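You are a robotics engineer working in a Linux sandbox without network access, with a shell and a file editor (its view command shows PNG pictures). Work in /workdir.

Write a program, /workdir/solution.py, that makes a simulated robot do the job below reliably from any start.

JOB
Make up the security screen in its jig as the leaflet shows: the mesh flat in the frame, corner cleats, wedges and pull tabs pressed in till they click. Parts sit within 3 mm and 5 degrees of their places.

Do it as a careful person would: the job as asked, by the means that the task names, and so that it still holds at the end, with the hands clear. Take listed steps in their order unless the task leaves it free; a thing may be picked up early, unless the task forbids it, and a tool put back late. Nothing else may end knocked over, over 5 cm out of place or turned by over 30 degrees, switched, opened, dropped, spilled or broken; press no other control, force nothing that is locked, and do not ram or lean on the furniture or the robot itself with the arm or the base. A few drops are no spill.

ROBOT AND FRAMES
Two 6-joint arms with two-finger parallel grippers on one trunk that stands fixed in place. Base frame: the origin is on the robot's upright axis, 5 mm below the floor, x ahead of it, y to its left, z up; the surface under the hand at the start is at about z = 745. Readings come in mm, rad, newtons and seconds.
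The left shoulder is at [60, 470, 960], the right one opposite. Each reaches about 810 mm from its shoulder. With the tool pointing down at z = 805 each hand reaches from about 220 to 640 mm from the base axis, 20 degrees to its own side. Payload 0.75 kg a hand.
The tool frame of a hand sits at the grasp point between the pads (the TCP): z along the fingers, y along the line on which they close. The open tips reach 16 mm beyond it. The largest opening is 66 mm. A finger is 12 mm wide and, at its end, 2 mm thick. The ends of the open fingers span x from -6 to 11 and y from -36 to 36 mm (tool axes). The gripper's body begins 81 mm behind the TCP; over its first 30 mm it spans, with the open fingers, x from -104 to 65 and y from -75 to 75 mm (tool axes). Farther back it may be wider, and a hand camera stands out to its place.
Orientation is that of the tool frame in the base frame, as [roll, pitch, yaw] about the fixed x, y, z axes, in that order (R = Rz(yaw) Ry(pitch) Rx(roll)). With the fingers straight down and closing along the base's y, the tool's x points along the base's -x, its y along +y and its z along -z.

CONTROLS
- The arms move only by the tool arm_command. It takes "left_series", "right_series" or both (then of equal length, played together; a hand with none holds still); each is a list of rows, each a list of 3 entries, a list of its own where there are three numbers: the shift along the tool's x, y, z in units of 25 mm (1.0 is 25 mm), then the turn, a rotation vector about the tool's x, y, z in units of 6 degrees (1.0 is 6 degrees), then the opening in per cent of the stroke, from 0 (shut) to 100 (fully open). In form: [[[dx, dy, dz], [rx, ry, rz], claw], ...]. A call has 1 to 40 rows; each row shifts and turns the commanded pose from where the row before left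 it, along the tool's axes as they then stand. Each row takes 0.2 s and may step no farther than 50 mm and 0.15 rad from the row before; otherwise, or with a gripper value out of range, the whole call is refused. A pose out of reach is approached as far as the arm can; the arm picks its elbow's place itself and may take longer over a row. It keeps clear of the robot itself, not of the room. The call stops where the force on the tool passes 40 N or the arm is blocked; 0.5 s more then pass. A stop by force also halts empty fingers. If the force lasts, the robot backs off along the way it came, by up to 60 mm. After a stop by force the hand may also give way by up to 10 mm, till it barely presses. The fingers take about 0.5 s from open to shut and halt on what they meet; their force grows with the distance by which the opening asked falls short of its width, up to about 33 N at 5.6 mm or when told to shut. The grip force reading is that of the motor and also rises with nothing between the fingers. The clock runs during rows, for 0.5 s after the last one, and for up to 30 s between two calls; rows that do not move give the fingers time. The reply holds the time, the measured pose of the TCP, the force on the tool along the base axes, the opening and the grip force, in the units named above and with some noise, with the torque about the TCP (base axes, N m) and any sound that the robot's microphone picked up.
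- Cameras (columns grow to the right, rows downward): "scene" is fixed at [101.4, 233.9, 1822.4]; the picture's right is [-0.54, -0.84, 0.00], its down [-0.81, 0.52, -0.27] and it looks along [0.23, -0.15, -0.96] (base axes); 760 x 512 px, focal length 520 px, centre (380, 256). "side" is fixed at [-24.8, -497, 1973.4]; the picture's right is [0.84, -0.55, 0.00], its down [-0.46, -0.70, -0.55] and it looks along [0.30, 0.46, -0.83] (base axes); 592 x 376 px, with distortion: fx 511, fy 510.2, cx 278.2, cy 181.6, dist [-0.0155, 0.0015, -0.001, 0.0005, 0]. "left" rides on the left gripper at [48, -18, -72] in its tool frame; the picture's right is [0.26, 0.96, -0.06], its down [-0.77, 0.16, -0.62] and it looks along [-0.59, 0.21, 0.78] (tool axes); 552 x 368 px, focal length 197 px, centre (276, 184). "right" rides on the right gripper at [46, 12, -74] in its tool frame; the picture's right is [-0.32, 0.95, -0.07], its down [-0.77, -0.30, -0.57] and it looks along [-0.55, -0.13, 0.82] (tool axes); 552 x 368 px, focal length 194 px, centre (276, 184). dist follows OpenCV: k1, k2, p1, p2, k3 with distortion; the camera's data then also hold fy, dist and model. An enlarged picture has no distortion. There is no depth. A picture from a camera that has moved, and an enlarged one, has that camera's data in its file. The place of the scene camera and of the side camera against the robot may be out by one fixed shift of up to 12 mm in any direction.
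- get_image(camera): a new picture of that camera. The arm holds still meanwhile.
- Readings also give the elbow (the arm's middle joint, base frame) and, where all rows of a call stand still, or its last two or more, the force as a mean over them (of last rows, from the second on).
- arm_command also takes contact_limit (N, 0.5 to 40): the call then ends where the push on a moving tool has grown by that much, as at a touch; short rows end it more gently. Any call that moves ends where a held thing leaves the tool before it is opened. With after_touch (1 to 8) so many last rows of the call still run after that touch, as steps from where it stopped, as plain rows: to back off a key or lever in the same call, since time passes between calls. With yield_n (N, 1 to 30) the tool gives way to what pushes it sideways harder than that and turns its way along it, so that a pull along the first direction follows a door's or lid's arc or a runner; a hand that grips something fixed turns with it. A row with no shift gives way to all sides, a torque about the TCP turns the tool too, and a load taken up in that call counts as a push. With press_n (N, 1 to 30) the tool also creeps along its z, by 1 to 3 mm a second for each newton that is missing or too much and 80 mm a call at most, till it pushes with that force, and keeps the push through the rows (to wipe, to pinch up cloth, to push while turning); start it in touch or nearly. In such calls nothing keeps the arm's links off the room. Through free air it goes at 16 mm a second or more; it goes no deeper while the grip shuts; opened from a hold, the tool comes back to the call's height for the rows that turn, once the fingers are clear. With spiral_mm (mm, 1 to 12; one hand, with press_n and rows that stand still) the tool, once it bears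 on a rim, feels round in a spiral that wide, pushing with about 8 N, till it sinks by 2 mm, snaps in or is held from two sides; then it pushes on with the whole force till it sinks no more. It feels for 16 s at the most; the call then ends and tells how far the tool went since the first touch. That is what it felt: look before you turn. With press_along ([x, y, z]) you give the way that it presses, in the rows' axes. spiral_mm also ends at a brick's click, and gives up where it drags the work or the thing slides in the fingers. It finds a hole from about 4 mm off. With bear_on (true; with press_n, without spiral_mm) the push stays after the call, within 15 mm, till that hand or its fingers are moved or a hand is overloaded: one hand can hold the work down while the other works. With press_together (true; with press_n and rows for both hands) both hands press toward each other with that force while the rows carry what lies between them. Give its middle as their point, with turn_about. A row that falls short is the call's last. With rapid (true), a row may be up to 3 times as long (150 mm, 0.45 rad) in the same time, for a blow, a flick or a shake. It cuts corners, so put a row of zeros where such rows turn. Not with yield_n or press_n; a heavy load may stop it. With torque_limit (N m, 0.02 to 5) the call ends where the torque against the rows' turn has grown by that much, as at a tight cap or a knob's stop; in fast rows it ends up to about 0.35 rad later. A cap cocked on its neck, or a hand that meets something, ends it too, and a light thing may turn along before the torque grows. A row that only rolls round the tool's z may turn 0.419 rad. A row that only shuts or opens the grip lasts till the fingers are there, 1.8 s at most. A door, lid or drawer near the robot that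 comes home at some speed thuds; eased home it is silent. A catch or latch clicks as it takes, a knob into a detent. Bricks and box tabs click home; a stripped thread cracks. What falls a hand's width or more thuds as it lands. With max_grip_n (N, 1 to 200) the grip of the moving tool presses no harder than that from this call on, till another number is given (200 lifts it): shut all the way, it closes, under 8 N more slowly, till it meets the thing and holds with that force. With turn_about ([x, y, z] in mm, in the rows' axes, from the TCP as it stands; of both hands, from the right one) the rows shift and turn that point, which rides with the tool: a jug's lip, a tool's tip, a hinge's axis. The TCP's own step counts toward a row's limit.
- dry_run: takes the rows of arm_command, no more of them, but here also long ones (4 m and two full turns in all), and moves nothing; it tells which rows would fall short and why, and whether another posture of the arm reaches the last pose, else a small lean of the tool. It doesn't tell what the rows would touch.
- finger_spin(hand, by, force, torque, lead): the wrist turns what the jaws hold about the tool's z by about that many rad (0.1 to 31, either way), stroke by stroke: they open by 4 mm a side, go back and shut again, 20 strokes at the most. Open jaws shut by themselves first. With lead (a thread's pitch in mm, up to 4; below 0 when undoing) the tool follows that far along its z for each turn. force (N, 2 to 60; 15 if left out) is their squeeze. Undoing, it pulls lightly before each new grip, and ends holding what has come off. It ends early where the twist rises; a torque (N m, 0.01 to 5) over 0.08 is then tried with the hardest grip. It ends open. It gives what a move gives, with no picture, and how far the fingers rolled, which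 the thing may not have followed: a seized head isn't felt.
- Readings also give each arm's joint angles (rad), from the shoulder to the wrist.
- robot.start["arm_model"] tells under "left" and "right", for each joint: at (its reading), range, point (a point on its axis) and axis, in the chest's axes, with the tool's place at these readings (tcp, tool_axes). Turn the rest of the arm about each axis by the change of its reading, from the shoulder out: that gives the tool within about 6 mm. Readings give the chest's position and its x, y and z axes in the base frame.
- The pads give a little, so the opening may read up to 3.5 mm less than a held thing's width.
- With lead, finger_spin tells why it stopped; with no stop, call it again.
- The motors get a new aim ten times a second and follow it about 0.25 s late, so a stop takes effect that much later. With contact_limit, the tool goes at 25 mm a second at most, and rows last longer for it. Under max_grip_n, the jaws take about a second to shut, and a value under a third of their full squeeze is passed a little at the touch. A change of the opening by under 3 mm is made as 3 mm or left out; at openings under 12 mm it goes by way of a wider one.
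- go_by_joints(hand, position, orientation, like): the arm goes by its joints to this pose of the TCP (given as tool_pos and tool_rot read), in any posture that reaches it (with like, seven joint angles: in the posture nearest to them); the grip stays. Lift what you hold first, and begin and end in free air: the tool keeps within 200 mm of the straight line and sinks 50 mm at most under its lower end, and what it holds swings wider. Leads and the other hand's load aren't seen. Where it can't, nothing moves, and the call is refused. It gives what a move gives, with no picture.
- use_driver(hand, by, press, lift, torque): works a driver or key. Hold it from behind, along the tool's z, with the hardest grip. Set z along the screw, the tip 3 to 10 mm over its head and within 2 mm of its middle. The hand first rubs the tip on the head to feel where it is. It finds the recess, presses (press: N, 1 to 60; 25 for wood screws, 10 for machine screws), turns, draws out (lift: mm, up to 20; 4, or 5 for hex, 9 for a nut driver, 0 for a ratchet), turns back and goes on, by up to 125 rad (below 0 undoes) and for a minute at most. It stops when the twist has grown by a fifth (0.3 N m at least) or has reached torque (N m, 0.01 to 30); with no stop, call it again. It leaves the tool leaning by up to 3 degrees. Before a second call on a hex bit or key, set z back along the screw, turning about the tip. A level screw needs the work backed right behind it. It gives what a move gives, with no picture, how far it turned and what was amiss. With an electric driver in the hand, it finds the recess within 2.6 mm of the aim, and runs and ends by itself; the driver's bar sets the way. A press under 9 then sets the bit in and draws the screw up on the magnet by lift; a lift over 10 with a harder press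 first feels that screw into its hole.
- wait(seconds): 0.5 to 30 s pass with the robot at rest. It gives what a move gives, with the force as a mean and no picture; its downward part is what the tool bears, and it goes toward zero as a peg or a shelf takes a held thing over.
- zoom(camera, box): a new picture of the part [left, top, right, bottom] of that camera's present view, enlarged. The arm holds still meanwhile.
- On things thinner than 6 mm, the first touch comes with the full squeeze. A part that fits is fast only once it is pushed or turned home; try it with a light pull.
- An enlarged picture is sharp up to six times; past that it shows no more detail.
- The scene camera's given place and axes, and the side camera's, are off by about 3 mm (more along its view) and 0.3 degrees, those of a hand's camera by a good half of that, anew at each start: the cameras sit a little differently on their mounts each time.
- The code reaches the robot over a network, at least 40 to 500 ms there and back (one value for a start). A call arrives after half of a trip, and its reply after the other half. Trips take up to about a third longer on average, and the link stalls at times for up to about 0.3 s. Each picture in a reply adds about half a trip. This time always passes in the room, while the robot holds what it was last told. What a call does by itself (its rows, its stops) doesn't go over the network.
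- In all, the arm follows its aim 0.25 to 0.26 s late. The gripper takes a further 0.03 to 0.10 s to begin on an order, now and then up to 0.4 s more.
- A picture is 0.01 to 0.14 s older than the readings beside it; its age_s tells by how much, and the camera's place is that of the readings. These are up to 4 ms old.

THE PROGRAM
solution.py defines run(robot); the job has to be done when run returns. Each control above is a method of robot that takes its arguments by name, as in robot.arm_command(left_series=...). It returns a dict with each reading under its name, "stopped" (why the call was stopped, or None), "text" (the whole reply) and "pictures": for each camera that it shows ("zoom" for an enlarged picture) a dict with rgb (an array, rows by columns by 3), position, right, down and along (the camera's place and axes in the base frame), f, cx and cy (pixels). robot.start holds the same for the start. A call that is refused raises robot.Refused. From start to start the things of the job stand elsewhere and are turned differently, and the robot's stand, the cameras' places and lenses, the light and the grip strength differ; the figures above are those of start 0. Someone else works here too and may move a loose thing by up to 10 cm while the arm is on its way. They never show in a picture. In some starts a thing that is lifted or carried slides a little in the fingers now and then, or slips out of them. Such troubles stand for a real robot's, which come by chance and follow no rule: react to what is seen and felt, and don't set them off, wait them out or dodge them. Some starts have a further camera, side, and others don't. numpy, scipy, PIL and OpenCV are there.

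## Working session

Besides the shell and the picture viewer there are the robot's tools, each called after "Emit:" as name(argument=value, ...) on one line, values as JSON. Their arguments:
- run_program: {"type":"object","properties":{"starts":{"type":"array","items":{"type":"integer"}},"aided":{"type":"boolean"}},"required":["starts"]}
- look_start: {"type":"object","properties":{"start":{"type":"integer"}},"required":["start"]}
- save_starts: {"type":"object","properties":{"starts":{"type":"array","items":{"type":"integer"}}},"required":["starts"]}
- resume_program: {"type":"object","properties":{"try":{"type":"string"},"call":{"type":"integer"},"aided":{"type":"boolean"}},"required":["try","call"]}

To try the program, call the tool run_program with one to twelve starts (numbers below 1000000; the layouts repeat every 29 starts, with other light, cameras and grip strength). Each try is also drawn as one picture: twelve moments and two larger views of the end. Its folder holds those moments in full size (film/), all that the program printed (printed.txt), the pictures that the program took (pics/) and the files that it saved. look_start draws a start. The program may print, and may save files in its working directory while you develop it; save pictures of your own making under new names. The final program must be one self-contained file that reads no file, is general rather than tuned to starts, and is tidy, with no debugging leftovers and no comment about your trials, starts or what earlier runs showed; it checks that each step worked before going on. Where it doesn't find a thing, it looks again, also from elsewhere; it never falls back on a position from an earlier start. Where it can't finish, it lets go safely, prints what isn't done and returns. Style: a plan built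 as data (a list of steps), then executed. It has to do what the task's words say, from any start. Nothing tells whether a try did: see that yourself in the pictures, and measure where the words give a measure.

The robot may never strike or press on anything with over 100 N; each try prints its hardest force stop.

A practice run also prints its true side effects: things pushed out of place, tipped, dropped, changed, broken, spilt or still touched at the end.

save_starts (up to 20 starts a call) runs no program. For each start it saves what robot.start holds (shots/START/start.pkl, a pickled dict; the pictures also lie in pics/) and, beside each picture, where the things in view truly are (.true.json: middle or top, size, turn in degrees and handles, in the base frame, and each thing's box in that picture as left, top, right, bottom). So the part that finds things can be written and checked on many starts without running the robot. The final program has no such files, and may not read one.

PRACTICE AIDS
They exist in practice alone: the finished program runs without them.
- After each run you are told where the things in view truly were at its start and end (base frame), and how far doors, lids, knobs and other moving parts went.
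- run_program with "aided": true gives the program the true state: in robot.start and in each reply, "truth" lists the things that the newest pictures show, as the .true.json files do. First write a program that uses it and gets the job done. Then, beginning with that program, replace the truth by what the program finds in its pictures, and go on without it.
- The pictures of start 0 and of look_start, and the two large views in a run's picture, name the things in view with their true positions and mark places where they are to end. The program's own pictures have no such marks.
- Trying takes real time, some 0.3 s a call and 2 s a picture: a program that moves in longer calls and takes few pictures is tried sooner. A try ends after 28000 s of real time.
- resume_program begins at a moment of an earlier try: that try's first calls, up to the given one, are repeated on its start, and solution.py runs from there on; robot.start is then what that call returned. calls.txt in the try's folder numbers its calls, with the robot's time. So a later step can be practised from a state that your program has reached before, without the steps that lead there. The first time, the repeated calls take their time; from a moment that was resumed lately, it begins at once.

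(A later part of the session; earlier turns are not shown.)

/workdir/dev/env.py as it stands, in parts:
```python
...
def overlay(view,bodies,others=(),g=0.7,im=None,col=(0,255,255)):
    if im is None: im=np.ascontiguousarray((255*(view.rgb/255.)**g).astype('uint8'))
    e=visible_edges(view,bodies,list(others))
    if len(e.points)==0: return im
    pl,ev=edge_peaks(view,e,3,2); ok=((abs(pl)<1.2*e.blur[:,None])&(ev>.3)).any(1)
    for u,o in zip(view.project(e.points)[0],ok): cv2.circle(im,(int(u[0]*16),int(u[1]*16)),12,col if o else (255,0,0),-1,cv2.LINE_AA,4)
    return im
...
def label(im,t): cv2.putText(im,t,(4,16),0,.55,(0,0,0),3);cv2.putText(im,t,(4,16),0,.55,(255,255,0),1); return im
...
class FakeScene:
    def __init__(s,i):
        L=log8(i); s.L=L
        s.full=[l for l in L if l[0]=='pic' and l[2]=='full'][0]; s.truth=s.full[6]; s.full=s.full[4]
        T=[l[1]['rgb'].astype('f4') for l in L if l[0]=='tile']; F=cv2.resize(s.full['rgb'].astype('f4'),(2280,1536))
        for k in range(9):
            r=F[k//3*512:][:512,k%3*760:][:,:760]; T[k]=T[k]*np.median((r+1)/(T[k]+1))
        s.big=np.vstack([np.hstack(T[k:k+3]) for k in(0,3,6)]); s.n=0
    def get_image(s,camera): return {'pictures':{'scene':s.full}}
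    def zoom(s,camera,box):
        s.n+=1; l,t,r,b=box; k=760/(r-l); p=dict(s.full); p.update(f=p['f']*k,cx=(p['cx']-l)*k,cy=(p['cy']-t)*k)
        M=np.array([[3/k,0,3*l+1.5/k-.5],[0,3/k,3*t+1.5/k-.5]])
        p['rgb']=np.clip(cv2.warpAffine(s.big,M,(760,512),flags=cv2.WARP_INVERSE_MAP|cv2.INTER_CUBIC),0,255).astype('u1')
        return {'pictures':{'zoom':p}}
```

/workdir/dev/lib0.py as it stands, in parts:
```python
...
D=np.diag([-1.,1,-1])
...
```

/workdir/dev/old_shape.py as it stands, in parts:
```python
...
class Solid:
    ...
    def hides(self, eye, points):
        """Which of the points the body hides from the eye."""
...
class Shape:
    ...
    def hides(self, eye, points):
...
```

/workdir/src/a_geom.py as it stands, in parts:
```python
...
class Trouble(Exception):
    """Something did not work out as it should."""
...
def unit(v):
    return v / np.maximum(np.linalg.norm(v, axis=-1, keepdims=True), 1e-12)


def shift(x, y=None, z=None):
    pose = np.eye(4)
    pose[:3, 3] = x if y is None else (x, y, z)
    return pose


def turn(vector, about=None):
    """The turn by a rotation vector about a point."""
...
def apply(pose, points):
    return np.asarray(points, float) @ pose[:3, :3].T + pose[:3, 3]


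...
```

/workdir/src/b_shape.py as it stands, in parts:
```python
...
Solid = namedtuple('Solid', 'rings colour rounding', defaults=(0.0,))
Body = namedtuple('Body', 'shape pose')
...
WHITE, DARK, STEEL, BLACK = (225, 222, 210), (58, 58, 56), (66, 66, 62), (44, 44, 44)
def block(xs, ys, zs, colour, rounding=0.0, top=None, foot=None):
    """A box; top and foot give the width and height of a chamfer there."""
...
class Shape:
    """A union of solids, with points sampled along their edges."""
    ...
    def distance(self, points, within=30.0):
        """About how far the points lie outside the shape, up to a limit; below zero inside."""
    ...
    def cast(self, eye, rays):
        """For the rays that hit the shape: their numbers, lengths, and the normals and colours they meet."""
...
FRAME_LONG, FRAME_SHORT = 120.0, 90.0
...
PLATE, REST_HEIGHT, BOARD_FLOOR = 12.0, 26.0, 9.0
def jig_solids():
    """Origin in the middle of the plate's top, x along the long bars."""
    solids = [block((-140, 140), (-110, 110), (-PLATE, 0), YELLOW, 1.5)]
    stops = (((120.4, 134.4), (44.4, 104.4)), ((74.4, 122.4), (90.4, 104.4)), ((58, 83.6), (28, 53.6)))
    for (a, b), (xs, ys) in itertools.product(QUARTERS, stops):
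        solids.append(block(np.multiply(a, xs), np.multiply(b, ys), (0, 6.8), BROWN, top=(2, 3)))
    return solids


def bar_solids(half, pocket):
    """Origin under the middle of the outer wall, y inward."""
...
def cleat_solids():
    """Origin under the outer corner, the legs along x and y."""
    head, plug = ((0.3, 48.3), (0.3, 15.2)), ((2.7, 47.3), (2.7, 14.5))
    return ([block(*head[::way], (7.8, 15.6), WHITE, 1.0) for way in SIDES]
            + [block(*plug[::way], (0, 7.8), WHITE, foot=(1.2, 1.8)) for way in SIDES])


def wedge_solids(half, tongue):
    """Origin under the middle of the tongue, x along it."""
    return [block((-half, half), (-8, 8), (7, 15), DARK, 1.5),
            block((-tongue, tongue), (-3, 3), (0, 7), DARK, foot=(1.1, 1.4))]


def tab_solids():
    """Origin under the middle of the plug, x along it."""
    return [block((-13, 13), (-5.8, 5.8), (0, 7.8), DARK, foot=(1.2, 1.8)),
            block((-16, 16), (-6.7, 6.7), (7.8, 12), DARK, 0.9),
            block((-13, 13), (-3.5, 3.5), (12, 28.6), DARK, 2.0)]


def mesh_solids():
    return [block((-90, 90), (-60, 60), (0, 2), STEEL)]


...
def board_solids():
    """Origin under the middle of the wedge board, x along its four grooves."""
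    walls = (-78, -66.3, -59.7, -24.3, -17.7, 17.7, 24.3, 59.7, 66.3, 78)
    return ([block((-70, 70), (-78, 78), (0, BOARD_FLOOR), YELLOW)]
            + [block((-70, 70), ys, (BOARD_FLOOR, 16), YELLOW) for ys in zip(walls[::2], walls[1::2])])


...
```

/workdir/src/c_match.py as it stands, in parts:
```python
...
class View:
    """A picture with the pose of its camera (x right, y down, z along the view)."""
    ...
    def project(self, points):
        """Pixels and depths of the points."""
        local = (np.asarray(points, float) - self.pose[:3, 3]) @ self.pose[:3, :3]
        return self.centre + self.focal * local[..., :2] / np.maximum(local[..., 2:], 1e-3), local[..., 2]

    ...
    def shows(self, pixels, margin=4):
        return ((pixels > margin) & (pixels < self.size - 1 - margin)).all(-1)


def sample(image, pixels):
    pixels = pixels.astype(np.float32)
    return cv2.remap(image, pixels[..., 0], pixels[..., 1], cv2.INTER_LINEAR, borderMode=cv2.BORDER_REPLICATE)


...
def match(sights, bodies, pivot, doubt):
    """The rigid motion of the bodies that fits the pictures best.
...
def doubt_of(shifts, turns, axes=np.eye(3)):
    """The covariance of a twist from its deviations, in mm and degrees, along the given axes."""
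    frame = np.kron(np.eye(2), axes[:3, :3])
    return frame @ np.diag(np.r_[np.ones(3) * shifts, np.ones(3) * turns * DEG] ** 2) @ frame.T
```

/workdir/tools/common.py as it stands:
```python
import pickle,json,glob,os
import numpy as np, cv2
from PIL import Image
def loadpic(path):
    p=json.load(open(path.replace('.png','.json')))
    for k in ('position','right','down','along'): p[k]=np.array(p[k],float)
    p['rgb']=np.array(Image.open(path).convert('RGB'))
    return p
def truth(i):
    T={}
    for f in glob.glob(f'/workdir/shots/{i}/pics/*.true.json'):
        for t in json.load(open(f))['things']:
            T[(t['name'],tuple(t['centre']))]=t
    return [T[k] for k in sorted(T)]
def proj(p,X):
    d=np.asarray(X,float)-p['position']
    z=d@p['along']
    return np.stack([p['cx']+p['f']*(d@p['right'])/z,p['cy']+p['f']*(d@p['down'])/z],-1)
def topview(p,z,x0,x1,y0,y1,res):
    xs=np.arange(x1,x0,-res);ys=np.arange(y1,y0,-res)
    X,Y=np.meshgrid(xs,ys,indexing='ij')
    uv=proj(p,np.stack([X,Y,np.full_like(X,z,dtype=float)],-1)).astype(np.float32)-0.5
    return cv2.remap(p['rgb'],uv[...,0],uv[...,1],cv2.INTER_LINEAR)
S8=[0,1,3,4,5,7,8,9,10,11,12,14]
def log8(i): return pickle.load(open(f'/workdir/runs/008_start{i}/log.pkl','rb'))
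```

```bash
cd /workdir && cat > src/d_bench.py <<'E'
# ---------------------------------------------------------------- what lies on the bench

# faces: the ways a part can lie, the usual ones first; tint: the weights of log colour that make it stand out.
Kind = namedtuple('Kind', 'name shape count symmetric tint faces rare_faces')
YELLOWISH, GREENISH, LIGHT, DIM = (1.0, 0.3, -0.9), (-1.3, 1.4, -0.25), (0.3, 0.3, 0.3), (-0.2, -0.2, -0.2)
TABLE_HEIGHT = 742.0
HALF_TURN = turn(np.pi * Z)


def rolled(*angles):
    return [turn(angle * DEG * X) for angle in angles]


def part_kinds(scale):
    """The kinds of loose things, the large ones first."""
    rows = (('board', board_solids(), 1, True, YELLOWISH, rolled(0), []),
            ('mesh', mesh_solids(), 1, True, DIM, rolled(0), []),
            ('long bar', bar_solids(FRAME_LONG, False), 2, False, GREENISH, rolled(0), rolled(180, 90)),
            ('short bar', bar_solids(FRAME_SHORT, True), 2, False, GREENISH, rolled(0), rolled(180, 90)),
            ('long wedge', wedge_solids(103.5, 92), 2, True, DIM, rolled(0, 49, 90, 180), []),
            ('short wedge', wedge_solids(57, 56.4), 2, True, DIM, rolled(0, 49, 90, 180), []),
            ('cleat', cleat_solids(), 4, False, LIGHT, rolled(0), rolled(180, 90)),
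            ('tab', tab_solids(), 2, True, DIM, rolled(90, 0), []))
    return {name: Kind(name, Shape(solids, scale), *rest) for name, solids, *rest in rows}


class Thing:
    """A loose thing, with the covariance of its pose about its middle."""

    def __init__(self, kind, pose, doubt):
        self.kind, self.pose, self.doubt = kind, pose, doubt

    @property
    def body(self):
        return Body(self.kind.shape, self.pose)

    @property
    def middle(self):
        return apply(self.pose, self.kind.shape.middle)


def lying(shape, face, x, y, yaw, floor):
    """The pose of a shape that lies on the given face, with its middle above (x, y)."""
    pose = turn(yaw * Z) @ face @ shift(-shape.middle)
    return shift(x, y, floor - apply(pose, shape.corners)[:, 2].min()) @ pose


class Plan:
    """The scene picture as seen from straight above, for finding outlines."""
    STEP, CORNER, SIZE = 2.5, np.array([100.0, -800.0]), (340, 640)

    def __init__(self, view):
        self.view, self.height = view, TABLE_HEIGHT + 10
        places = np.moveaxis(np.indices(self.SIZE), 0, -1) * self.STEP + self.CORNER
        pixels = view.project(np.dstack([places, np.full(self.SIZE, self.height)]))[0]
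        self.tones = cv2.GaussianBlur(np.log(sample(view.rgb, pixels) + 20), (0, 0), 0.9)
        self.places, self.free = places, view.shows(pixels).astype(np.uint8)

    def lifted(self, place, height):
        """Where a thing that shows at this place of the plan really is, if it is that high."""
        eye = self.view.pose[:3, 3]
        return eye[:2] + (place - eye[:2]) * (eye[2] - height) / (eye[2] - self.height)

    def cover(self, body):
        """Rules out what the body hides."""
        eye, corners = self.view.pose[:3, 3], apply(body.pose, body.shape.corners)
        places = eye[:2] + (corners[:, :2] - eye[:2]) * (eye[2] - self.height) / (eye[2] - corners[:, 2:])
        cells = np.round((places - self.CORNER) / self.STEP)[:, ::-1].astype(np.int32)
        cv2.fillConvexPoly(self.free, cv2.convexHull(cells), 0)

    def outlines(self, shape, face, tint, count, yaws=(-np.pi, np.pi), where=True):
        """The best (score, place, yaw) at which the shape's outline shows."""
        slope = np.array(np.gradient(self.tones @ np.float32(tint)))
        slope /= np.sqrt((slope ** 2).sum(0) + 0.02 ** 2)
        sinks = -np.gradient(slope[0], axis=0) - np.gradient(slope[1], axis=1)
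        half = int(shape.radius / self.STEP) + 3
        cells = (np.indices((2 * half + 1,) * 2).reshape(2, -1).T - half) * self.STEP
        back = inv(lying(shape, face, 0, 0, 0, 0))
        outside = np.min([shape.distance(apply(back, np.c_[cells, np.full(len(cells), z)])) for z in (1, 5, 9, 13)], 0)
        mask = np.clip((3.0 - outside) / 3.5, 0, 1).reshape(2 * half + 1, -1).astype(np.float32)
        mask /= np.hypot(*np.gradient(mask)).sum()
        best, angles = np.zeros(self.SIZE, np.float32), np.zeros(self.SIZE)
        for yaw in np.arange(*yaws, 4 / shape.radius):
            turned = cv2.warpAffine(mask, cv2.getRotationMatrix2D((half, half), yaw / DEG, 1), mask.shape)
            score = cv2.filter2D(sinks, -1, turned, borderType=cv2.BORDER_CONSTANT)
            angles[score > best] = yaw
            best = np.maximum(best, score)
        best, found = best * self.free * where, []
        for _ in range(count):
            cell = np.unravel_index(best.argmax(), self.SIZE)
            found.append((best[cell], self.places[cell], angles[cell]))
            best[np.linalg.norm(self.places - self.places[cell], axis=2) < 15] = 0
        return found


class Bench:
    """The jig and the things around it, as the scene camera shows them."""

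    def __init__(self, robot):
        self.robot = robot
        self.things, self.fixtures = [], {}
        self.overview = self.scale = self.kinds = None

    @property
    def jig(self):
        return self.fixtures['jig'].pose

    def bodies(self, *but):
        return [*self.fixtures.values(), *(thing.body for thing in self.things if thing not in but)]

    def look(self):
        self.overview = View(self.robot.get_image(camera='scene')['pictures']['scene'])
        return Plan(self.overview)

    def close_up(self, point, radius):
        view = self.overview
        pixel, depth = view.project(point)
        half = view.size * np.clip(view.focal * (radius + 15) / depth / view.size[1], 1 / 12, 1 / 2)
        pixel = np.clip(pixel, half, view.size - half)
        box = np.clip(np.r_[pixel - half, pixel + half], 0, np.tile(view.size, 2))
        return View(self.robot.zoom(camera='scene', box=box.tolist())['pictures']['zoom'])

    def find_jig(self):
        """Finds the jig, whose apparent size gives the size of all parts, and the leaflet behind it."""
        plan, trials = self.look(), []
        for scale in (0.94, 0.98, 1.02, 1.06):
            shape = Shape(jig_solids(), scale)
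            trials.append((*plan.outlines(shape, np.eye(4), YELLOWISH, 1, (0, np.pi))[0], scale))
        _, place, yaw, scale = max(trials, key=lambda trial: trial[0])
        pose = shift(*place, TABLE_HEIGHT + PLATE * scale) @ turn((yaw - np.pi) * Z)
        view = self.close_up(pose[:3, 3], 185)
        eye = view.pose[:3, 3]
        for size in (5.0, 1.0):
            ray = np.r_[unit(pose[:3, 3] - eye), 0, 0, 0] * 5 * size
            doubt = doubt_of(size, (0.02, 0.02, 0.3 * size)) + np.outer(ray, ray)
            found = match([(view, [])], [Body(Shape(jig_solids(), scale), pose)], pose[:3, 3], doubt)
            pose = found.motion @ pose
            ratio = (eye[2] - TABLE_HEIGHT) / (eye[2] - pose[2, 3] + PLATE * scale)
            pose[:3, 3], scale = eye + ratio * (pose[:3, 3] - eye), scale * ratio
        if found.share < 0.35:
            raise Trouble('the jig is not to be seen')
        self.scale, self.kinds = scale, part_kinds(scale)
        self.fixtures['jig'] = Body(Shape(jig_solids(), scale), pose)

        behind = (plan.places - pose[:2, 3]) @ pose[:2, :2]
        where = (np.abs(behind[..., 0]) < 250) & (behind[..., 1] > 150)
        sheet = Shape([block((-210, 210), (0, 80), (0, 14), WHITE)])
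        score, place, yaw = plan.outlines(sheet, np.eye(4), LIGHT, 1, (-120 * DEG, -60 * DEG), where)[0]
        if score > 0.2:
            self.fixtures['leaflet'] = Body(Shape(leaflet_solids()), lying(sheet, np.eye(4), *place, yaw, TABLE_HEIGHT))

    def floor_under(self, points, *but):
        """The height of the known surface under each point."""
        eye = np.r_[np.mean(points, 0)[:2], 1e5]
        rays, heights = np.c_[points[:, :2], np.full(len(points), TABLE_HEIGHT)] - eye, np.full(len(points), TABLE_HEIGHT)
        for shape, pose in self.bodies(*but):
            hit, length = shape.cast(apply(inv(pose), eye), rays @ pose[:3, :3])[:2]
            heights[hit] = np.maximum(heights[hit], eye[2] + length * rays[hit, 2])
        return heights

    def examine(self, plan, kind, place, yaw, faces):
        """Takes a closer look at an outline; gives the thing there, if it is of this kind."""
        shape, trials, view = kind.shape, [], None
        for face in faces:
            floors = self.floor_under(apply(lying(shape, face, *place, yaw, 0), shape.points[shape.rank < 0.05]))
            floor = np.percentile(floors, 80)
            if kind.name == 'mesh' and 'rest' not in self.fixtures:
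                floor += REST_HEIGHT * self.scale
            lean = 1.0 if floor < TABLE_HEIGHT + 1 else 3.0
            x, y = plan.lifted(place, floor + 0.7 * np.ptp(apply(face, shape.corners)[:, 2]))
            view = view or self.close_up([x, y, floor], shape.radius)
            ways = 4 if shape.radius < 45 or kind.name == 'board' else 2
            ways_differ = ways // 2 if kind.symmetric and abs(face[2, 2]) > 0.99 else ways
            for way in range(ways_differ):
                pose = lying(shape, face, x, y, yaw + way * 2 * np.pi / ways, floor)
                axes = turn(np.arctan2(pose[1, 0], pose[0, 0]) * Z)
                doubt = doubt_of((5, 3.5, lean ** 2 / 2), (2 * lean, lean / 2, 220 / shape.radius), axes)
                found = match([(view, self.bodies())], [Body(shape, pose)], apply(pose, shape.middle), doubt)
                left = doubt_of((2 * lean, 2 * lean, 1.5 * lean), (3 * lean, lean, 60 / shape.radius), axes)
                trials.append((found.score, found.share, Thing(kind, found.motion @ pose, left)))
        DEBUG.append((kind.name, place, [(round(a), round(b, 2)) for a, b, _ in trials]))
        _, share, thing = max(trials, key=lambda trial: trial[0])
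        return thing if share > 0.42 else None

    def survey(self):
        """Looks for all things that are not yet known."""
        plan = self.look()
        for body in self.fixtures.values():
            if body is self.fixtures.get('leaflet'):
                plan.cover(body)
        for kind in self.kinds.values():
            known = [thing for thing in self.things if thing.kind is kind]
            found = plan.outlines(kind.shape, kind.faces[0], kind.tint, 12, (0, np.pi * (2 - kind.symmetric)))
            for score, place, yaw in found:
                cell = tuple(np.round((place - plan.CORNER) / plan.STEP).astype(int))
                if not plan.free[cell]:
                    continue
                DEBUG.append((kind.name, 'outline', round(float(score), 2)))
                if len(known) == kind.count or score < 0.3:
                    break
                thing = self.examine(plan, kind, place, yaw, kind.faces)
                if thing:
                    known.append(thing)
                    self.things.append(thing)
                    if kind.name != 'board':
                        plan.cover(thing.body)


DEBUG = []
E
cat >> src/b_shape.py <<'E'
def leaflet_solids():
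    """Origin under the middle of the lower edge; it leans back along y."""
    return [Solid([[(x, 0, 0), (x, 155, 270), (x, 220, 0)] for x in (-225, 225)], WHITE)]


E
cat > dev/t_survey.py <<'E'
exec(open('/workdir/dev/env.py').read())
NAME={'board':'wedge board','mesh':'steel mesh sheet','long bar':'long frame bar','short bar':'short frame bar','long wedge':'long mesh wedge','short wedge':'short mesh wedge','cleat':'corner cleat','tab':'pull tab'}
for i in map(int,sys.argv[2:]):
    r=FakeScene(i); b=Bench(r); t0=time.time(); b.find_jig(); t1=time.time(); DEBUG.clear(); b.survey()
    s=[t['size'][0] for t in r.truth if 'long frame' in t['name']][0]/240
    print('start',i,'scale %.3f true %.3f'%(b.scale,s),'t %.1f %.1f'%(t1-t0,time.time()-t1),'n',len(b.things),'zooms',r.n,'leaf',b.fixtures['leaflet'].pose[:2,3] if 'leaflet' in b.fixtures else None)
    if sys.argv[1]=='v':
        for d in DEBUG: print('  ',*[str(x).replace('np.float64','') for x in d])
    E=[]
    for th in b.things:
        t=min([t for t in r.truth if t['name']==NAME[th.kind.name]],key=lambda t:np.linalg.norm(th.middle-t['centre']))
        E.append((th,t,th.middle-t['centre']))
    m=np.median([e[2] for e in E],0)
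    for th,t,e in E:
        tilt=np.degrees(np.arccos(th.pose[2,2])); dy=np.degrees(np.arctan2(th.pose[1,0],th.pose[0,0]))-t['yaw']; per=180 if th.kind.symmetric else 360; dy=(dy+per/2)%per-per/2
        if np.linalg.norm((e-m)[:2])>7 or abs((e-m)[2])>3.5 or abs(dy)>3 or abs(tilt-t['tilt'])>6: print('   BAD',th.kind.name,t['centre'],e-m,round(dy),round(tilt),t['tilt'])
    pickle.dump((b.scale,{k:v.pose for k,v in b.fixtures.items()},[(t.kind.name,t.pose) for t in b.things]),open('/tmp/bench%d.pkl'%i,'wb'))
E
python3 dev/t_survey.py v 8
```

```text
start 8 scale 1.049 true 1.054 t 4.7 18.4 n 16 zooms 18 leaf [720.84  51.83]
   board outline 0.87
   board [ 452.5 -275. ] [(73, (0.47)), (-23, (0.26))]
   board outline 0.63
   mesh outline 0.73
   mesh [ 667.5 -272.5] [(120, (0.59))]
   mesh outline 0.62
   long bar outline 0.92
   long bar [687.5 470. ] [(228, (0.87)), (35, (0.39))]
   long bar outline 0.89
   long bar [560. 440.] [(201, (0.8)), (24, (0.36))]
   long bar outline 0.61
   short bar outline 0.85
   short bar [387.5 340. ] [(149, (0.67)), (-9, (0.28))]
   short bar outline 0.8
   short bar [497.5 295. ] [(159, (0.69)), (12, (0.33))]
   short bar outline 0.64
   long wedge outline 0.94
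   long wedge [ 822.5 -547.5] [(200, (0.88)), (131, (0.66)), (137, (0.75)), (45, (0.41)), (133, (0.72)), (144, (0.66))]
   long wedge outline 0.93
   long wedge [ 530.  -577.5] [(206, (0.88)), (144, (0.68)), (136, (0.73)), (70, (0.46)), (158, (0.76)), (152, (0.7))]
   long wedge outline 0.93
   short wedge outline 0.88
   short wedge [ 412.5 -590. ] [(134, (0.81)), (83, (0.66)), (71, (0.66)), (60, (0.49)), (121, (0.73)), (131, (0.66))]
   short wedge outline 0.88
   short wedge [ 682.5 -562.5] [(130, (0.86)), (83, (0.68)), (81, (0.81)), (41, (0.45)), (119, (0.78)), (129, (0.67))]
   short wedge outline 0.85
   cleat outline 0.87
   cleat [332.5 170. ] [(107, (0.86)), (45, (0.54)), (-6, (0.27)), (40, (0.52))]
   cleat outline 0.86
   cleat [332.5 272.5] [(104, (0.87)), (41, (0.52)), (-11, (0.24)), (33, (0.48))]
   cleat outline 0.85
   cleat [332.5 370. ] [(95, (0.82)), (35, (0.5)), (-6, (0.27)), (34, (0.48))]
   cleat outline 0.84
   cleat [342.5 527.5] [(100, (0.83)), (36, (0.5)), (-11, (0.25)), (37, (0.49))]
   cleat outline 0.58
   tab outline 0.79
   tab [480.  117.5] [(12, (0.39)), (15, (0.41)), (11, (0.39)), (12, (0.38)), (2, (0.36)), (15, (0.42))]
   tab outline 0.78
   tab [580.  -22.5] [(17, (0.42)), (11, (0.37)), (14, (0.5)), (15, (0.41)), (19, (0.46)), (10, (0.42))]
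   tab outline 0.76
   tab [567.5 127.5] [(12, (0.39)), (10, (0.39)), (10, (0.37)), (14, (0.48)), (3, (0.36)), (20, (0.47))]
   tab outline 0.76Traceback (most recent call last):
  File "/workdir/dev/t_survey.py", line 11, in <module>
    t=min([t for t in r.truth if t['name']==NAME[th.kind.name]],key=lambda t:np.linalg.norm(th.middle-t['centre']))
ValueError: min() iterable argument is empty
```

```bash
cd /workdir && cat > /tmp/t.py <<'E'
exec(open('/workdir/dev/env.py').read())
from collections import defaultdict
for i in S8:
    r=FakeScene(i); v=View(r.full); p=Plan(v)
    T={(t['name'],tuple(t['centre'])):t for t in truth(i)+[t for l in r.L if l[0]=='pic' and l[6] for t in l[6]]}.values()
    pickle.dump(list(T),open('/workdir/dev/truth%d.pkl'%i,'wb'))
    reg=(p.places[...,0]>300)&(p.places[...,0]<600)&(abs(p.places[...,1])<500)&(p.free>0)
    tab=np.median(p.tones[reg],0); D=defaultdict(list)
    for t in T:
        u=v.project(np.array(t['centre'])+[0,0,6])[0].round().astype(int); w=np.log(v.smooth[u[1]-5:u[1]+6,u[0]-5:u[0]+6].reshape(-1,3)+20)-tab
        if len(w)==0: print('out',t); continue
        n=t['name'].split()[-1]; k={'bar':w@[-1,1,0],'cleat':w.sum(1),'board':w@[1,0,-1]}.get(n,-w.sum(1)); w=w[np.argsort(-k)[10:35]].mean(0)
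        D[n].append((w.mean(),w[1]-w[0],w[0]-w[2]))
    print(i,len(T),(np.exp(tab)-20).round(),' '.join('%s L%.2f..%.2f g%.2f y%.2f'%(n[:3],min(x[0] for x in d),max(x[0] for x in d),min(x[1] for x in d),np.mean([x[2] for x in d])) for n,d in sorted(D.items())).replace('0.','.'))
E
python3 /tmp/t.py
```

```text
0 19 [111. 115.  85.] bar L-.89..-.25 g.23 y-.24 boa L.08...08 g-.18 y.39 box L.68...68 g-.06 y-.08 cle L-.07...63 g.01 y-.08 lea L.16...16 g-.02 y.04 res L-.75..-.75 g-.02 y-.01 she L-.76..-.76 g-.03 y.00 tab L-.51..-.41 g-.02 y-.05 wed L-.55..-.46 g-.05 y.04
1 17 [140. 140. 118.] bar L-.91..-.47 g.26 y-.12 boa L.11...11 g-.10 y.32 cle L.28...50 g-.01 y-.02 res L-.64..-.64 g-.09 y.17 she L-.65..-.65 g-.09 y.17 tab L-.56..-.52 g-.03 y.05 wed L-.58..-.43 g-.06 y.10
out {'name': 'pull handle box', 'centre': [226.0, -876.0, 764.0], 'size': [111.0, 45.0, 29.0], 'yaw': -95.0, 'tilt': 0, 'foot_top_z': [749.0, 778.0]}
3 19 [128. 128. 103.] bar L-1.04..-.71 g.43 y-.23 boa L.02...02 g-.15 y.49 cle L.02...46 g.01 y-.08 lea L.15...15 g-.03 y.09 res L-.77..-.77 g-.04 y.04 she L-.78..-.78 g-.04 y.04 tab L-.8..-.58 g.02 y-.10 wed L-.51..-.35 g-.03 y.06
out {'name': 'pull handle box', 'centre': [327.0, -927.0, 751.0], 'size': [110.0, 44.0, 28.0], 'yaw': -93.0, 'tilt': 0, 'foot_top_z': [737.0, 765.0]}
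4 19 [131. 130. 108.] bar L-1.21..-.68 g.38 y-.18 boa L.14...14 g-.08 y.43 cle L-.19...07 g-.01 y-.02 lea L-.08..-.08 g.03 y.02 res L-.62..-.62 g-.06 y.22 she L-.63..-.63 g-.06 y.20 tab L-.87..-.66 g.03 y-.06 wed L-.64..-.45 g-.03 y.12
5 17 [112. 117.  94.] bar L-.33..-.08 g.13 y-.06 boa L.2...20 g-.14 y.50 cle L-.08...64 g-.03 y-.01 lea L.3...30 g-.06 y.03 she L-.56..-.56 g-.09 y.17 tab L-.77..-.71 g-.04 y-.00 wed L-.66..-.61 g-.07 y.11
7 18 [141. 128. 105.] bar L-.89..-.42 g.34 y-.15 boa L.14...14 g-.16 y.40 cle L-.03...50 g.01 y-.02 lea L.1...10 g.00 y-.00 res L-.76..-.76 g-.02 y.02 she L-.74..-.74 g-.01 y.00 tab L-.62..-.53 g-.01 y.02 wed L-.56..-.34 g-.05 y.07
8 17 [136. 131. 113.] bar L-.71..-.29 g.16 y-.07 boa L.24...24 g-.13 y.32 cle L-.05...59 g.01 y-.03 lea L.17...17 g-.02 y.08 she L-.55..-.55 g-.08 y.22 tab L-.44..-.42 g-.00 y.04 wed L-.47..-.38 g-.06 y.09
out {'name': 'pull handle box', 'centre': [419.0, -854.0, 750.0], 'size': [103.0, 42.0, 28.0], 'yaw': -87.0, 'tilt': 0, 'foot_top_z': [736.0, 764.0]}
9 19 [145. 163. 136.] bar L-1.11..-.90 g.39 y-.17 boa L.29...29 g-.08 y.24 cle L-.07...32 g.00 y-.02 lea L.3...30 g-.03 y.03 res L-.61..-.61 g-.05 y.12 she L-.61..-.61 g-.05 y.12 tab L-.8..-.70 g.01 y-.01 wed L-.82..-.38 g-.03 y.07
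10 17 [95. 96. 83.] bar L-.56..-.26 g.25 y-.17 boa L.21...21 g-.13 y.32 cle L-.16...52 g.00 y-.02 lea L.21...21 g-.02 y.07 she L-.42..-.42 g-.05 y.11 tab L-.81..-.50 g.00 y-.01 wed L-.4..-.32 g-.01 y.01
out {'name': 'pull handle box', 'centre': [372.0, -933.0, 750.0], 'size': [108.0, 44.0, 29.0], 'yaw': -91.0, 'tilt': 0, 'foot_top_z': [735.0, 764.0]}
11 18 [117. 107.  84.] bar L-.8..-.43 g.43 y-.31 boa L.23...23 g-.06 y.47 cle L.01...63 g-.00 y-.05 res L-.5..-.50 g-.02 y.06 she L-.51..-.51 g-.02 y.07 tab L-.75..-.37 g.02 y-.06 wed L-.2..-.10 g-.01 y.07
12 18 [105. 108.  89.] bar L-.65..-.45 g.29 y-.13 boa L.06...06 g-.11 y.39 cle L-.22...54 g-.01 y-.01 lea L.22...22 g-.03 y.07 res L-.55..-.55 g-.06 y.12 she L-.59..-.59 g-.04 y.09 tab L-.49..-.25 g-.02 y.03 wed L-1.09..-.23 g-.06 y.12
14 17 [160. 154. 112.] bar L-.62..-.43 g.20 y-.16 boa L.02...02 g-.11 y.27 cle L-.06...36 g.01 y-.08 lea L.2...20 g-.02 y-.04 she L-.79..-.79 g-.06 y.06 tab L-.53..-.52 g.01 y-.05 wed L-.63..-.40 g.01 y-.07
```

```bash
cd /workdir && python3 - <<'E'
import pickle
for i in [0,1,3,4,5,7,8,9,10,11,12,14]:
    T=pickle.load(open('/workdir/dev/truth%d.pkl'%i,'rb'))
    print(i,[(t['name'][:12],t['centre'],t['size'],t['yaw']) for t in T if any(k in t['name'] for k in('rest','leaf','sheet'))].__repr__().replace('.0',''))
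E
```

```text
0 [('steel mesh s', [523, -199, 772], [180, 120, 2], -80), ('leaflet', [704, -3, 873], [406, 186, 256], -81), ('mesh rest', [527, -199, 758], [93, 52, 26], -74)]
1 [('steel mesh s', [599, -198, 770], [170, 113, 2], -120), ('mesh rest', [598, -202, 755], [105, 59, 28], -95)]
3 [('mesh rest', [537, -177, 762], [99, 55, 25], -82), ('steel mesh s', [532, -178, 775], [172, 114, 2], -65), ('leaflet', [740, -23, 878], [407, 187, 257], -88)]
4 [('steel mesh s', [614, -211, 764], [176, 117, 2], -116), ('leaflet', [835, -32, 860], [390, 179, 246], -94), ('mesh rest', [616, -214, 750], [96, 54, 26], -90)]
5 [('steel mesh s', [586, -474, 766], [176, 117, 2], 70), ('leaflet', [791, -145, 870], [414, 190, 262], -108)]
7 [('steel mesh s', [599, -322, 769], [193, 128, 2], -89), ('leaflet', [802, -155, 881], [446, 205, 282], -94), ('mesh rest', [596, -323, 754], [94, 53, 28], -87)]
8 [('steel mesh s', [670, -276, 763], [190, 126, 2], 71), ('leaflet', [821, 78, 863], [402, 185, 254], -78)]
9 [('steel mesh s', [558, -196, 761], [194, 129, 2], -78), ('mesh rest', [561, -192, 748], [97, 54, 24], -94), ('leaflet', [838, 146, 862], [400, 183, 253], -85)]
10 [('steel mesh s', [579, -419, 772], [177, 118, 2], 116), ('leaflet', [807, -55, 884], [444, 204, 280], -87)]
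11 [('steel mesh s', [583, -217, 764], [184, 123, 2], 78), ('mesh rest', [586, -215, 749], [105, 59, 28], -102)]
12 [('steel mesh s', [596, -310, 764], [188, 125, 2], 107), ('leaflet', [824, 36, 870], [428, 196, 270], -85), ('mesh rest', [596, -305, 749], [95, 53, 28], -85)]
14 [('steel mesh s', [508, -443, 763], [189, 126, 2], 91), ('leaflet', [761, -110, 869], [426, 195, 269], -98)]
```

```bash
cd /workdir && python3 - <<'E'
import re
p='/workdir/src/d_bench.py'; s=open(p).read()
a=s.index("        slope = np.array(np.gradient(self.tones"); b=s.index("        best, found = best * self.free")
s=s[:a]+'''        slope = np.array(np.gradient(np.maximum(self.tones @ np.float32(tint), -0.08)))
        slope /= np.sqrt((slope ** 2).sum(0) + 0.02 ** 2)
        half = int(shape.radius / self.STEP) + 3
        cells = (np.indices((2 * half + 1,) * 2).reshape(2, -1).T - half) * self.STEP
        back = inv(lying(shape, face, 0, 0, 0, 0))
        outside = np.min([shape.distance(apply(back, np.c_[cells, np.full(len(cells), z)])) for z in (1, 5, 9, 13)], 0)
        mask = np.clip((3.0 - outside) / 3.5, 0, 1).reshape(2 * half + 1, -1).astype(np.float32)
        rims = [rim * weight / np.abs(rim).sum() for rim, weight in zip(np.gradient(mask), (ends, 1 - ends))]
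        best, angles = np.zeros(self.SIZE, np.float32), np.zeros(self.SIZE)
        for yaw in np.arange(*yaws, 4 / shape.radius):
            turning = cv2.getRotationMatrix2D((half, half), yaw / DEG, 1)
            turned = np.tensordot(turning[:, :2].T, [cv2.warpAffine(rim, turning, mask.shape) for rim in rims], 1)
            score = sum(cv2.filter2D(*pair, borderType=cv2.BORDER_CONSTANT) for pair in zip(slope, (-1, -1), turned))
            angles[score > best] = yaw
            best = np.maximum(best, score)
'''+s[b:]
s=s.replace("yaws=(-np.pi, np.pi), where=True):","yaws, where=True, ends=0.4):")
s=s.replace("(-0.2, -0.2, -0.2)","(-0.35, -0.2, -0.05)")
s=s.replace('''        self.places, self.free = places, view.shows(pixels).astype(np.uint8)
''','''        self.places, self.free = places, np.zeros(self.SIZE, np.uint8)
        middle = (np.abs(places - (450, 0)) < (150, 500)).all(2) & view.shows(pixels)
        self.tones -= np.median(self.tones[middle], axis=0)
        grey = (np.ptp(self.tones, axis=2) < 0.12) & (np.abs(self.tones.mean(2)) < 0.45) & view.shows(pixels)
        patches = cv2.connectedComponents(cv2.erode(grey.astype(np.uint8), np.ones((3, 3))))[1]
        table = np.isin(patches, patches[middle]) & (patches > 0)
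        cv2.fillConvexPoly(self.free, cv2.convexHull(cv2.findNonZero(table.astype(np.uint8))), 1)
        self.free *= view.shows(pixels)
''')
s=s.replace("(-120 * DEG, -60 * DEG), where)","(-120 * DEG, -60 * DEG), where, 0.2)")
open(p,'w').write(s)
p='/workdir/dev/env.py'; s=open(p).read()
s=s.replace("s.truth=s.full[6]","s.truth=pickle.load(open('/workdir/dev/truth%d.pkl'%i,'rb'))")
open(p,'w').write(s)
E
python3 dev/t_survey.py q 0 1 3 4 5 7 > /tmp/o1 2>&1 & python3 dev/t_survey.py q 8 9 10 11 12 14 > /tmp/o2 2>&1; wait; cat /tmp/o1 /tmp/o2
```

```text
start 0 scale 0.998 true 1.000 t 8.1 26.0 n 15 zooms 28 leaf [610.45 -20.96]
   BAD mesh [523.0, -199.0, 772.0] [  6.2   -5.2  -17.77] 0 2 0
   BAD long wedge [398.0, -228.0, 761.0] [ 2.64 -1.89 -8.25] 0 1 0
   BAD long wedge [356.0, -231.0, 761.0] [ 2.63 -2.87 -8.27] 0 1 0
   BAD short wedge [314.0, -235.0, 761.0] [ 2.66 -2.87 -8.34] 0 1 0
   BAD cleat [287.0, 169.0, 753.0] [-0.08  0.18  0.05] 90 0 0
   BAD cleat [224.0, 391.0, 753.0] [-1.01 -0.65  0.01] 91 1 0
   BAD cleat [252.0, 77.0, 753.0] [0.   0.38 0.  ] 90 1 0
   BAD cleat [252.0, 77.0, 753.0] [26.92 16.32 12.89] -90 6 0
start 1 scale 0.944 true 0.946 t 8.2 20.1 n 16 zooms 17 leaf [760.17  31.26]
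   BAD mesh [599.0, -198.0, 770.0] [ 2.65 -0.82 -7.96] 0 5 0
   BAD long wedge [428.0, -281.0, 757.0] [-0.27  2.83  6.83] 0 4 0
   BAD short wedge [390.0, -291.0, 757.0] [0.41 2.   4.62] 0 4 0
   BAD cleat [325.0, 177.0, 748.0] [-0.48 -0.69  0.04] 90 1 0
   BAD cleat [323.0, 258.0, 748.0] [-0.11 -0.55  0.04] 90 1 0
   BAD cleat [348.0, 444.0, 748.0] [-0.43 -1.99  0.06] 90 1 0
   BAD cleat [380.0, 41.0, 748.0] [0.26 0.26 0.04] 90 1 0
start 3 scale 0.960 true 0.954 t 8.4 26.2 n 15 zooms 28 leaf [652.5 -15. ]
   BAD mesh [532.0, -178.0, 775.0] [  5.99  -1.85 -13.82] -1 2 0
   BAD long wedge [373.0, -280.0, 765.0] [ 2.42 -2.99 -8.24] 0 2 0
   BAD long wedge [333.0, -272.0, 765.0] [ 2.75 -2.62 -8.25] 0 2 0
   BAD short wedge [267.0, -140.0, 756.0] [ 1.97 -1.36  0.69] 0 179 0
   BAD short wedge [294.0, -263.0, 765.0] [ 2.18 -2.87 -8.35] 0 2 0
   BAD cleat [315.0, 549.0, 757.0] [-0.97  1.49 -0.03] 90 0 0
   BAD cleat [240.0, 224.0, 757.0] [-0.13 -0.2   0.  ] 90 0 0
   BAD cleat [579.0, 29.0, 757.0] [-0.14  0.    0.01] 90 0 0
   BAD cleat [261.0, -64.0, 757.0] [-0.41 -0.32  0.02] 90 2 0
start 4 scale 0.977 true 0.979 t 8.4 20.3 n 16 zooms 17 leaf [747.67 -11.27]
   BAD mesh [614.0, -211.0, 764.0] [ 4.32 -0.48 -6.39] 1 6 0
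   BAD short wedge [464.0, -153.0, 744.0] [ 1.6  -0.15  1.31] 0 93 0
   BAD short wedge [464.0, -153.0, 744.0] [ 367.5  -366.78   -0.3 ] 80 54 0
   BAD cleat [304.0, 44.0, 745.0] [ 0.   -0.04 -0.02] 90 1 0
   BAD cleat [334.0, -138.0, 745.0] [-0.    0.72 -0.01] 90 0 0
   BAD cleat [376.0, 26.0, 745.0] [ 0.08  0.55 -0.13] 90 1 0
   BAD cleat [362.0, 144.0, 745.0] [-0.75  0.04  0.01] 90 1 0
start 5 scale 0.978 true 0.979 t 8.2 20.0 n 16 zooms 17 leaf [ 732. -135.]
   BAD mesh [586.0, -474.0, 766.0] [ 4.5  11.75 -6.21] 0 0 0
   BAD long wedge [407.0, -451.0, 755.0] [ 5.22 11.68 13.98] 1 92 0
   BAD short wedge [298.0, -298.0, 746.0] [-1.13 -1.88  0.04] 0 180 0
   BAD cleat [331.0, -192.0, 746.0] [1.1  0.66 0.24] 90 0 0
   BAD cleat [343.0, -47.0, 746.0] [0.31 0.32 0.33] 90 1 0
   BAD cleat [388.0, 247.0, 746.0] [-0.42 -1.55  0.29] 90 0 0
   BAD cleat [428.0, 47.0, 746.0] [ 0.14 -0.1   0.33] 90 0 0
start 7 scale 1.066 true 1.071 t 8.1 21.7 n 16 zooms 17 leaf [ 690.11 -139.51]
   BAD mesh [599.0, -322.0, 769.0] [  4.3   -1.59 -13.72] -1 2 0
   BAD short wedge [311.0, -357.0, 748.0] [2.19 1.78 1.18] -1 96 0
   BAD cleat [377.0, 320.0, 749.0] [ 0.18 -0.84 -0.13] 90 1 0
   BAD cleat [457.0, 420.0, 749.0] [-0.53 -0.51 -0.25] 90 0 0
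   BAD cleat [377.0, 198.0, 749.0] [ 0.74 -0.11 -0.4 ] 90 0 0
   BAD cleat [386.0, 77.0, 749.0] [ 0.37  0.09 -0.29] 90 0 0
start 8 scale 1.049 true 1.054 t 8.0 22.6 n 16 zooms 18 leaf [720.84  51.83]
   BAD mesh [670.0, -276.0, 763.0] [ 2.4  -0.36 -9.07] -1 6 0
   BAD short wedge [334.0, -238.0, 744.0] [0.46 4.81 0.15] 0 90 0
   BAD cleat [337.0, 164.0, 744.0] [ 0.51  0.11 -0.11] 89 1 0
   BAD cleat [337.0, 365.0, 744.0] [ 0.95 -2.02 -0.18] 89 1 0
   BAD cleat [345.0, 523.0, 744.0] [ 1.2  -3.05 -0.16] 89 1 0
   BAD cleat [338.0, 268.0, 744.0] [ 0.18 -0.11 -0.11] 90 1 0
   BAD tab [322.0, -120.0, 743.0] [208.11 441.54  15.66] 12 11 90
start 9 scale 1.074 true 1.079 t 8.2 29.2 n 15 zooms 28 leaf [747.67 161.26]
   BAD mesh [558.0, -196.0, 761.0] [-3.24  2.66 -9.76] 1 1 0
   BAD long wedge [450.0, -239.0, 754.0] [  5.59   3.5  -10.18] 1 2 0
   BAD short wedge [360.0, -247.0, 754.0] [  5.34   2.77 -10.23] 1 1 0
   BAD short wedge [315.0, -251.0, 754.0] [  5.28   2.46 -10.21] 1 3 0
   BAD cleat [311.0, 15.0, 744.0] [1.93 0.14 0.12] 90 1 0
   BAD cleat [389.0, 299.0, 744.0] [-0.06 -1.49  0.02] 90 1 0
   BAD cleat [301.0, 310.0, 744.0] [ 0.76 -2.61  0.  ] 91 1 0
   BAD cleat [268.0, 503.0, 744.0] [-0.76 -3.7   0.08] 90 0 0
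start 10 scale 0.978 true 0.983 t 8.5 20.7 n 16 zooms 17 leaf [697.53 -64.  ]
   BAD mesh [579.0, -419.0, 772.0] [ -0.24  -4.31 -22.05] 0 0 0
   BAD long wedge [431.0, -454.0, 760.0] [-0.77  6.73 14.34] 0 87 0
   BAD long wedge [473.0, -448.0, 760.0] [-1.48  6.91 14.98] 0 86 0
   BAD cleat [595.0, -275.0, 752.0] [-1.6   0.38 -0.33] 89 1 0
   BAD cleat [321.0, 174.0, 752.0] [ 1.98 -0.94 -0.28] 90 0 0
   BAD cleat [329.0, 66.0, 752.0] [ 1.67 -0.34 -0.37] 90 0 0
   BAD cleat [352.0, -36.0, 752.0] [ 0.86  0.36 -0.34] 90 0 0
start 11 scale 1.020 true 1.025 t 8.3 22.2 n 16 zooms 18 leaf [637.5 -17.5]
   BAD mesh [583.0, -217.0, 764.0] [-7.96  3.82 -4.95] 1 4 0
   BAD short wedge [379.0, -264.0, 752.0] [-1.46  4.51 14.12] 1 91 0
   BAD short wedge [379.0, -264.0, 752.0] [ 483.02 -224.55  -10.3 ] -42 47 0
   BAD cleat [328.0, 175.0, 743.0] [-0.4  -0.81  0.13] 90 1 0
   BAD cleat [373.0, -17.0, 743.0] [0.31 1.61 0.02] 90 1 0
   BAD cleat [320.0, 298.0, 743.0] [-0.1  -1.97 -0.02] 90 1 0
   BAD cleat [335.0, -135.0, 743.0] [0.63 2.22 0.11] 90 1 0
start 12 scale 1.031 true 1.042 t 8.2 22.2 n 16 zooms 18 leaf [707.67  16.26]
   BAD mesh [596.0, -310.0, 764.0] [-8.66  5.08  0.11] 0 1 0
   BAD long wedge [452.0, -293.0, 752.0] [ 360.38 -296.12   -8.57] 71 92 0
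   BAD short wedge [331.0, -346.0, 752.0] [ 329.91 -257.85   -8.55] 71 92 0
   BAD short wedge [331.0, -346.0, 752.0] [-0.01  7.36  6.59] 0 2 0
   BAD cleat [325.0, -54.0, 743.0] [ 0.27  2.89 -0.02] 90 1 0
   BAD cleat [297.0, 316.0, 743.0] [ 0.26 -1.65 -0.07] 90 0 0
   BAD cleat [321.0, 479.0, 743.0] [ 0.01 -3.62  0.02] 90 0 0
   BAD cleat [349.0, 34.0, 743.0] [-0.51  1.5  -0.04] 90 1 0
start 14 scale 1.041 true 1.050 t 8.0 21.6 n 16 zooms 17 leaf [650.45 -94.04]
   BAD mesh [508.0, -443.0, 763.0] [-1.3   0.8  -6.01] 0 1 0
   BAD long wedge [320.0, -416.0, 752.0] [-0.76 11.93 15.36] 0 93 0
   BAD short wedge [279.0, -394.0, 752.0] [0.8  6.3  5.43] 0 12 0
   BAD cleat [308.0, 174.0, 742.0] [ 0.24 -3.8   0.27] 90 0 0
   BAD cleat [253.0, -141.0, 742.0] [0.71 1.2  0.3 ] 90 2 0
   BAD cleat [251.0, -243.0, 742.0] [0.08 1.83 0.32] 90 2 0
   BAD cleat [322.0, 388.0, 742.0] [ 0.79 -5.71  0.23] 90 1 0
```

```bash
cd /workdir && cat > /tmp/t.py <<'E'
exec(open('/workdir/dev/env.py').read())
ims=[]
for i in (0,9,12):
    r=FakeScene(i); b=Bench(r); p=b.look(); s=pickle.load(open('/tmp/bench%d.pkl'%i,'rb'))[0]; K=part_kinds(s)['board']
    sc,pl,yaw=p.outlines(K.shape,np.eye(4),K.tint,1,(-2,-1.1))[0]
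    v=b.close_up([*pl,750],K.shape.radius-20); pose=lying(K.shape,np.eye(4),*pl,yaw,TABLE_HEIGHT)
    m=match([(v,[])],[Body(K.shape,pose)],pose[:3,3],doubt_of((4,4,.1),(.1,.1,2)))
    ims.append(label(overlay(v,[Body(K.shape,m.motion@pose)]),'%.2f'%m.share))
    if i==0:
        im=np.clip(128+200*p.tones,0,255).astype('u1'); im[p.free==0,2]=255; first=cv2.resize(im[::-1,::-1],(760,512))
sheet(ims+[first],2,620)
E
python3 /tmp/t.py
```

```text
(no output)
```

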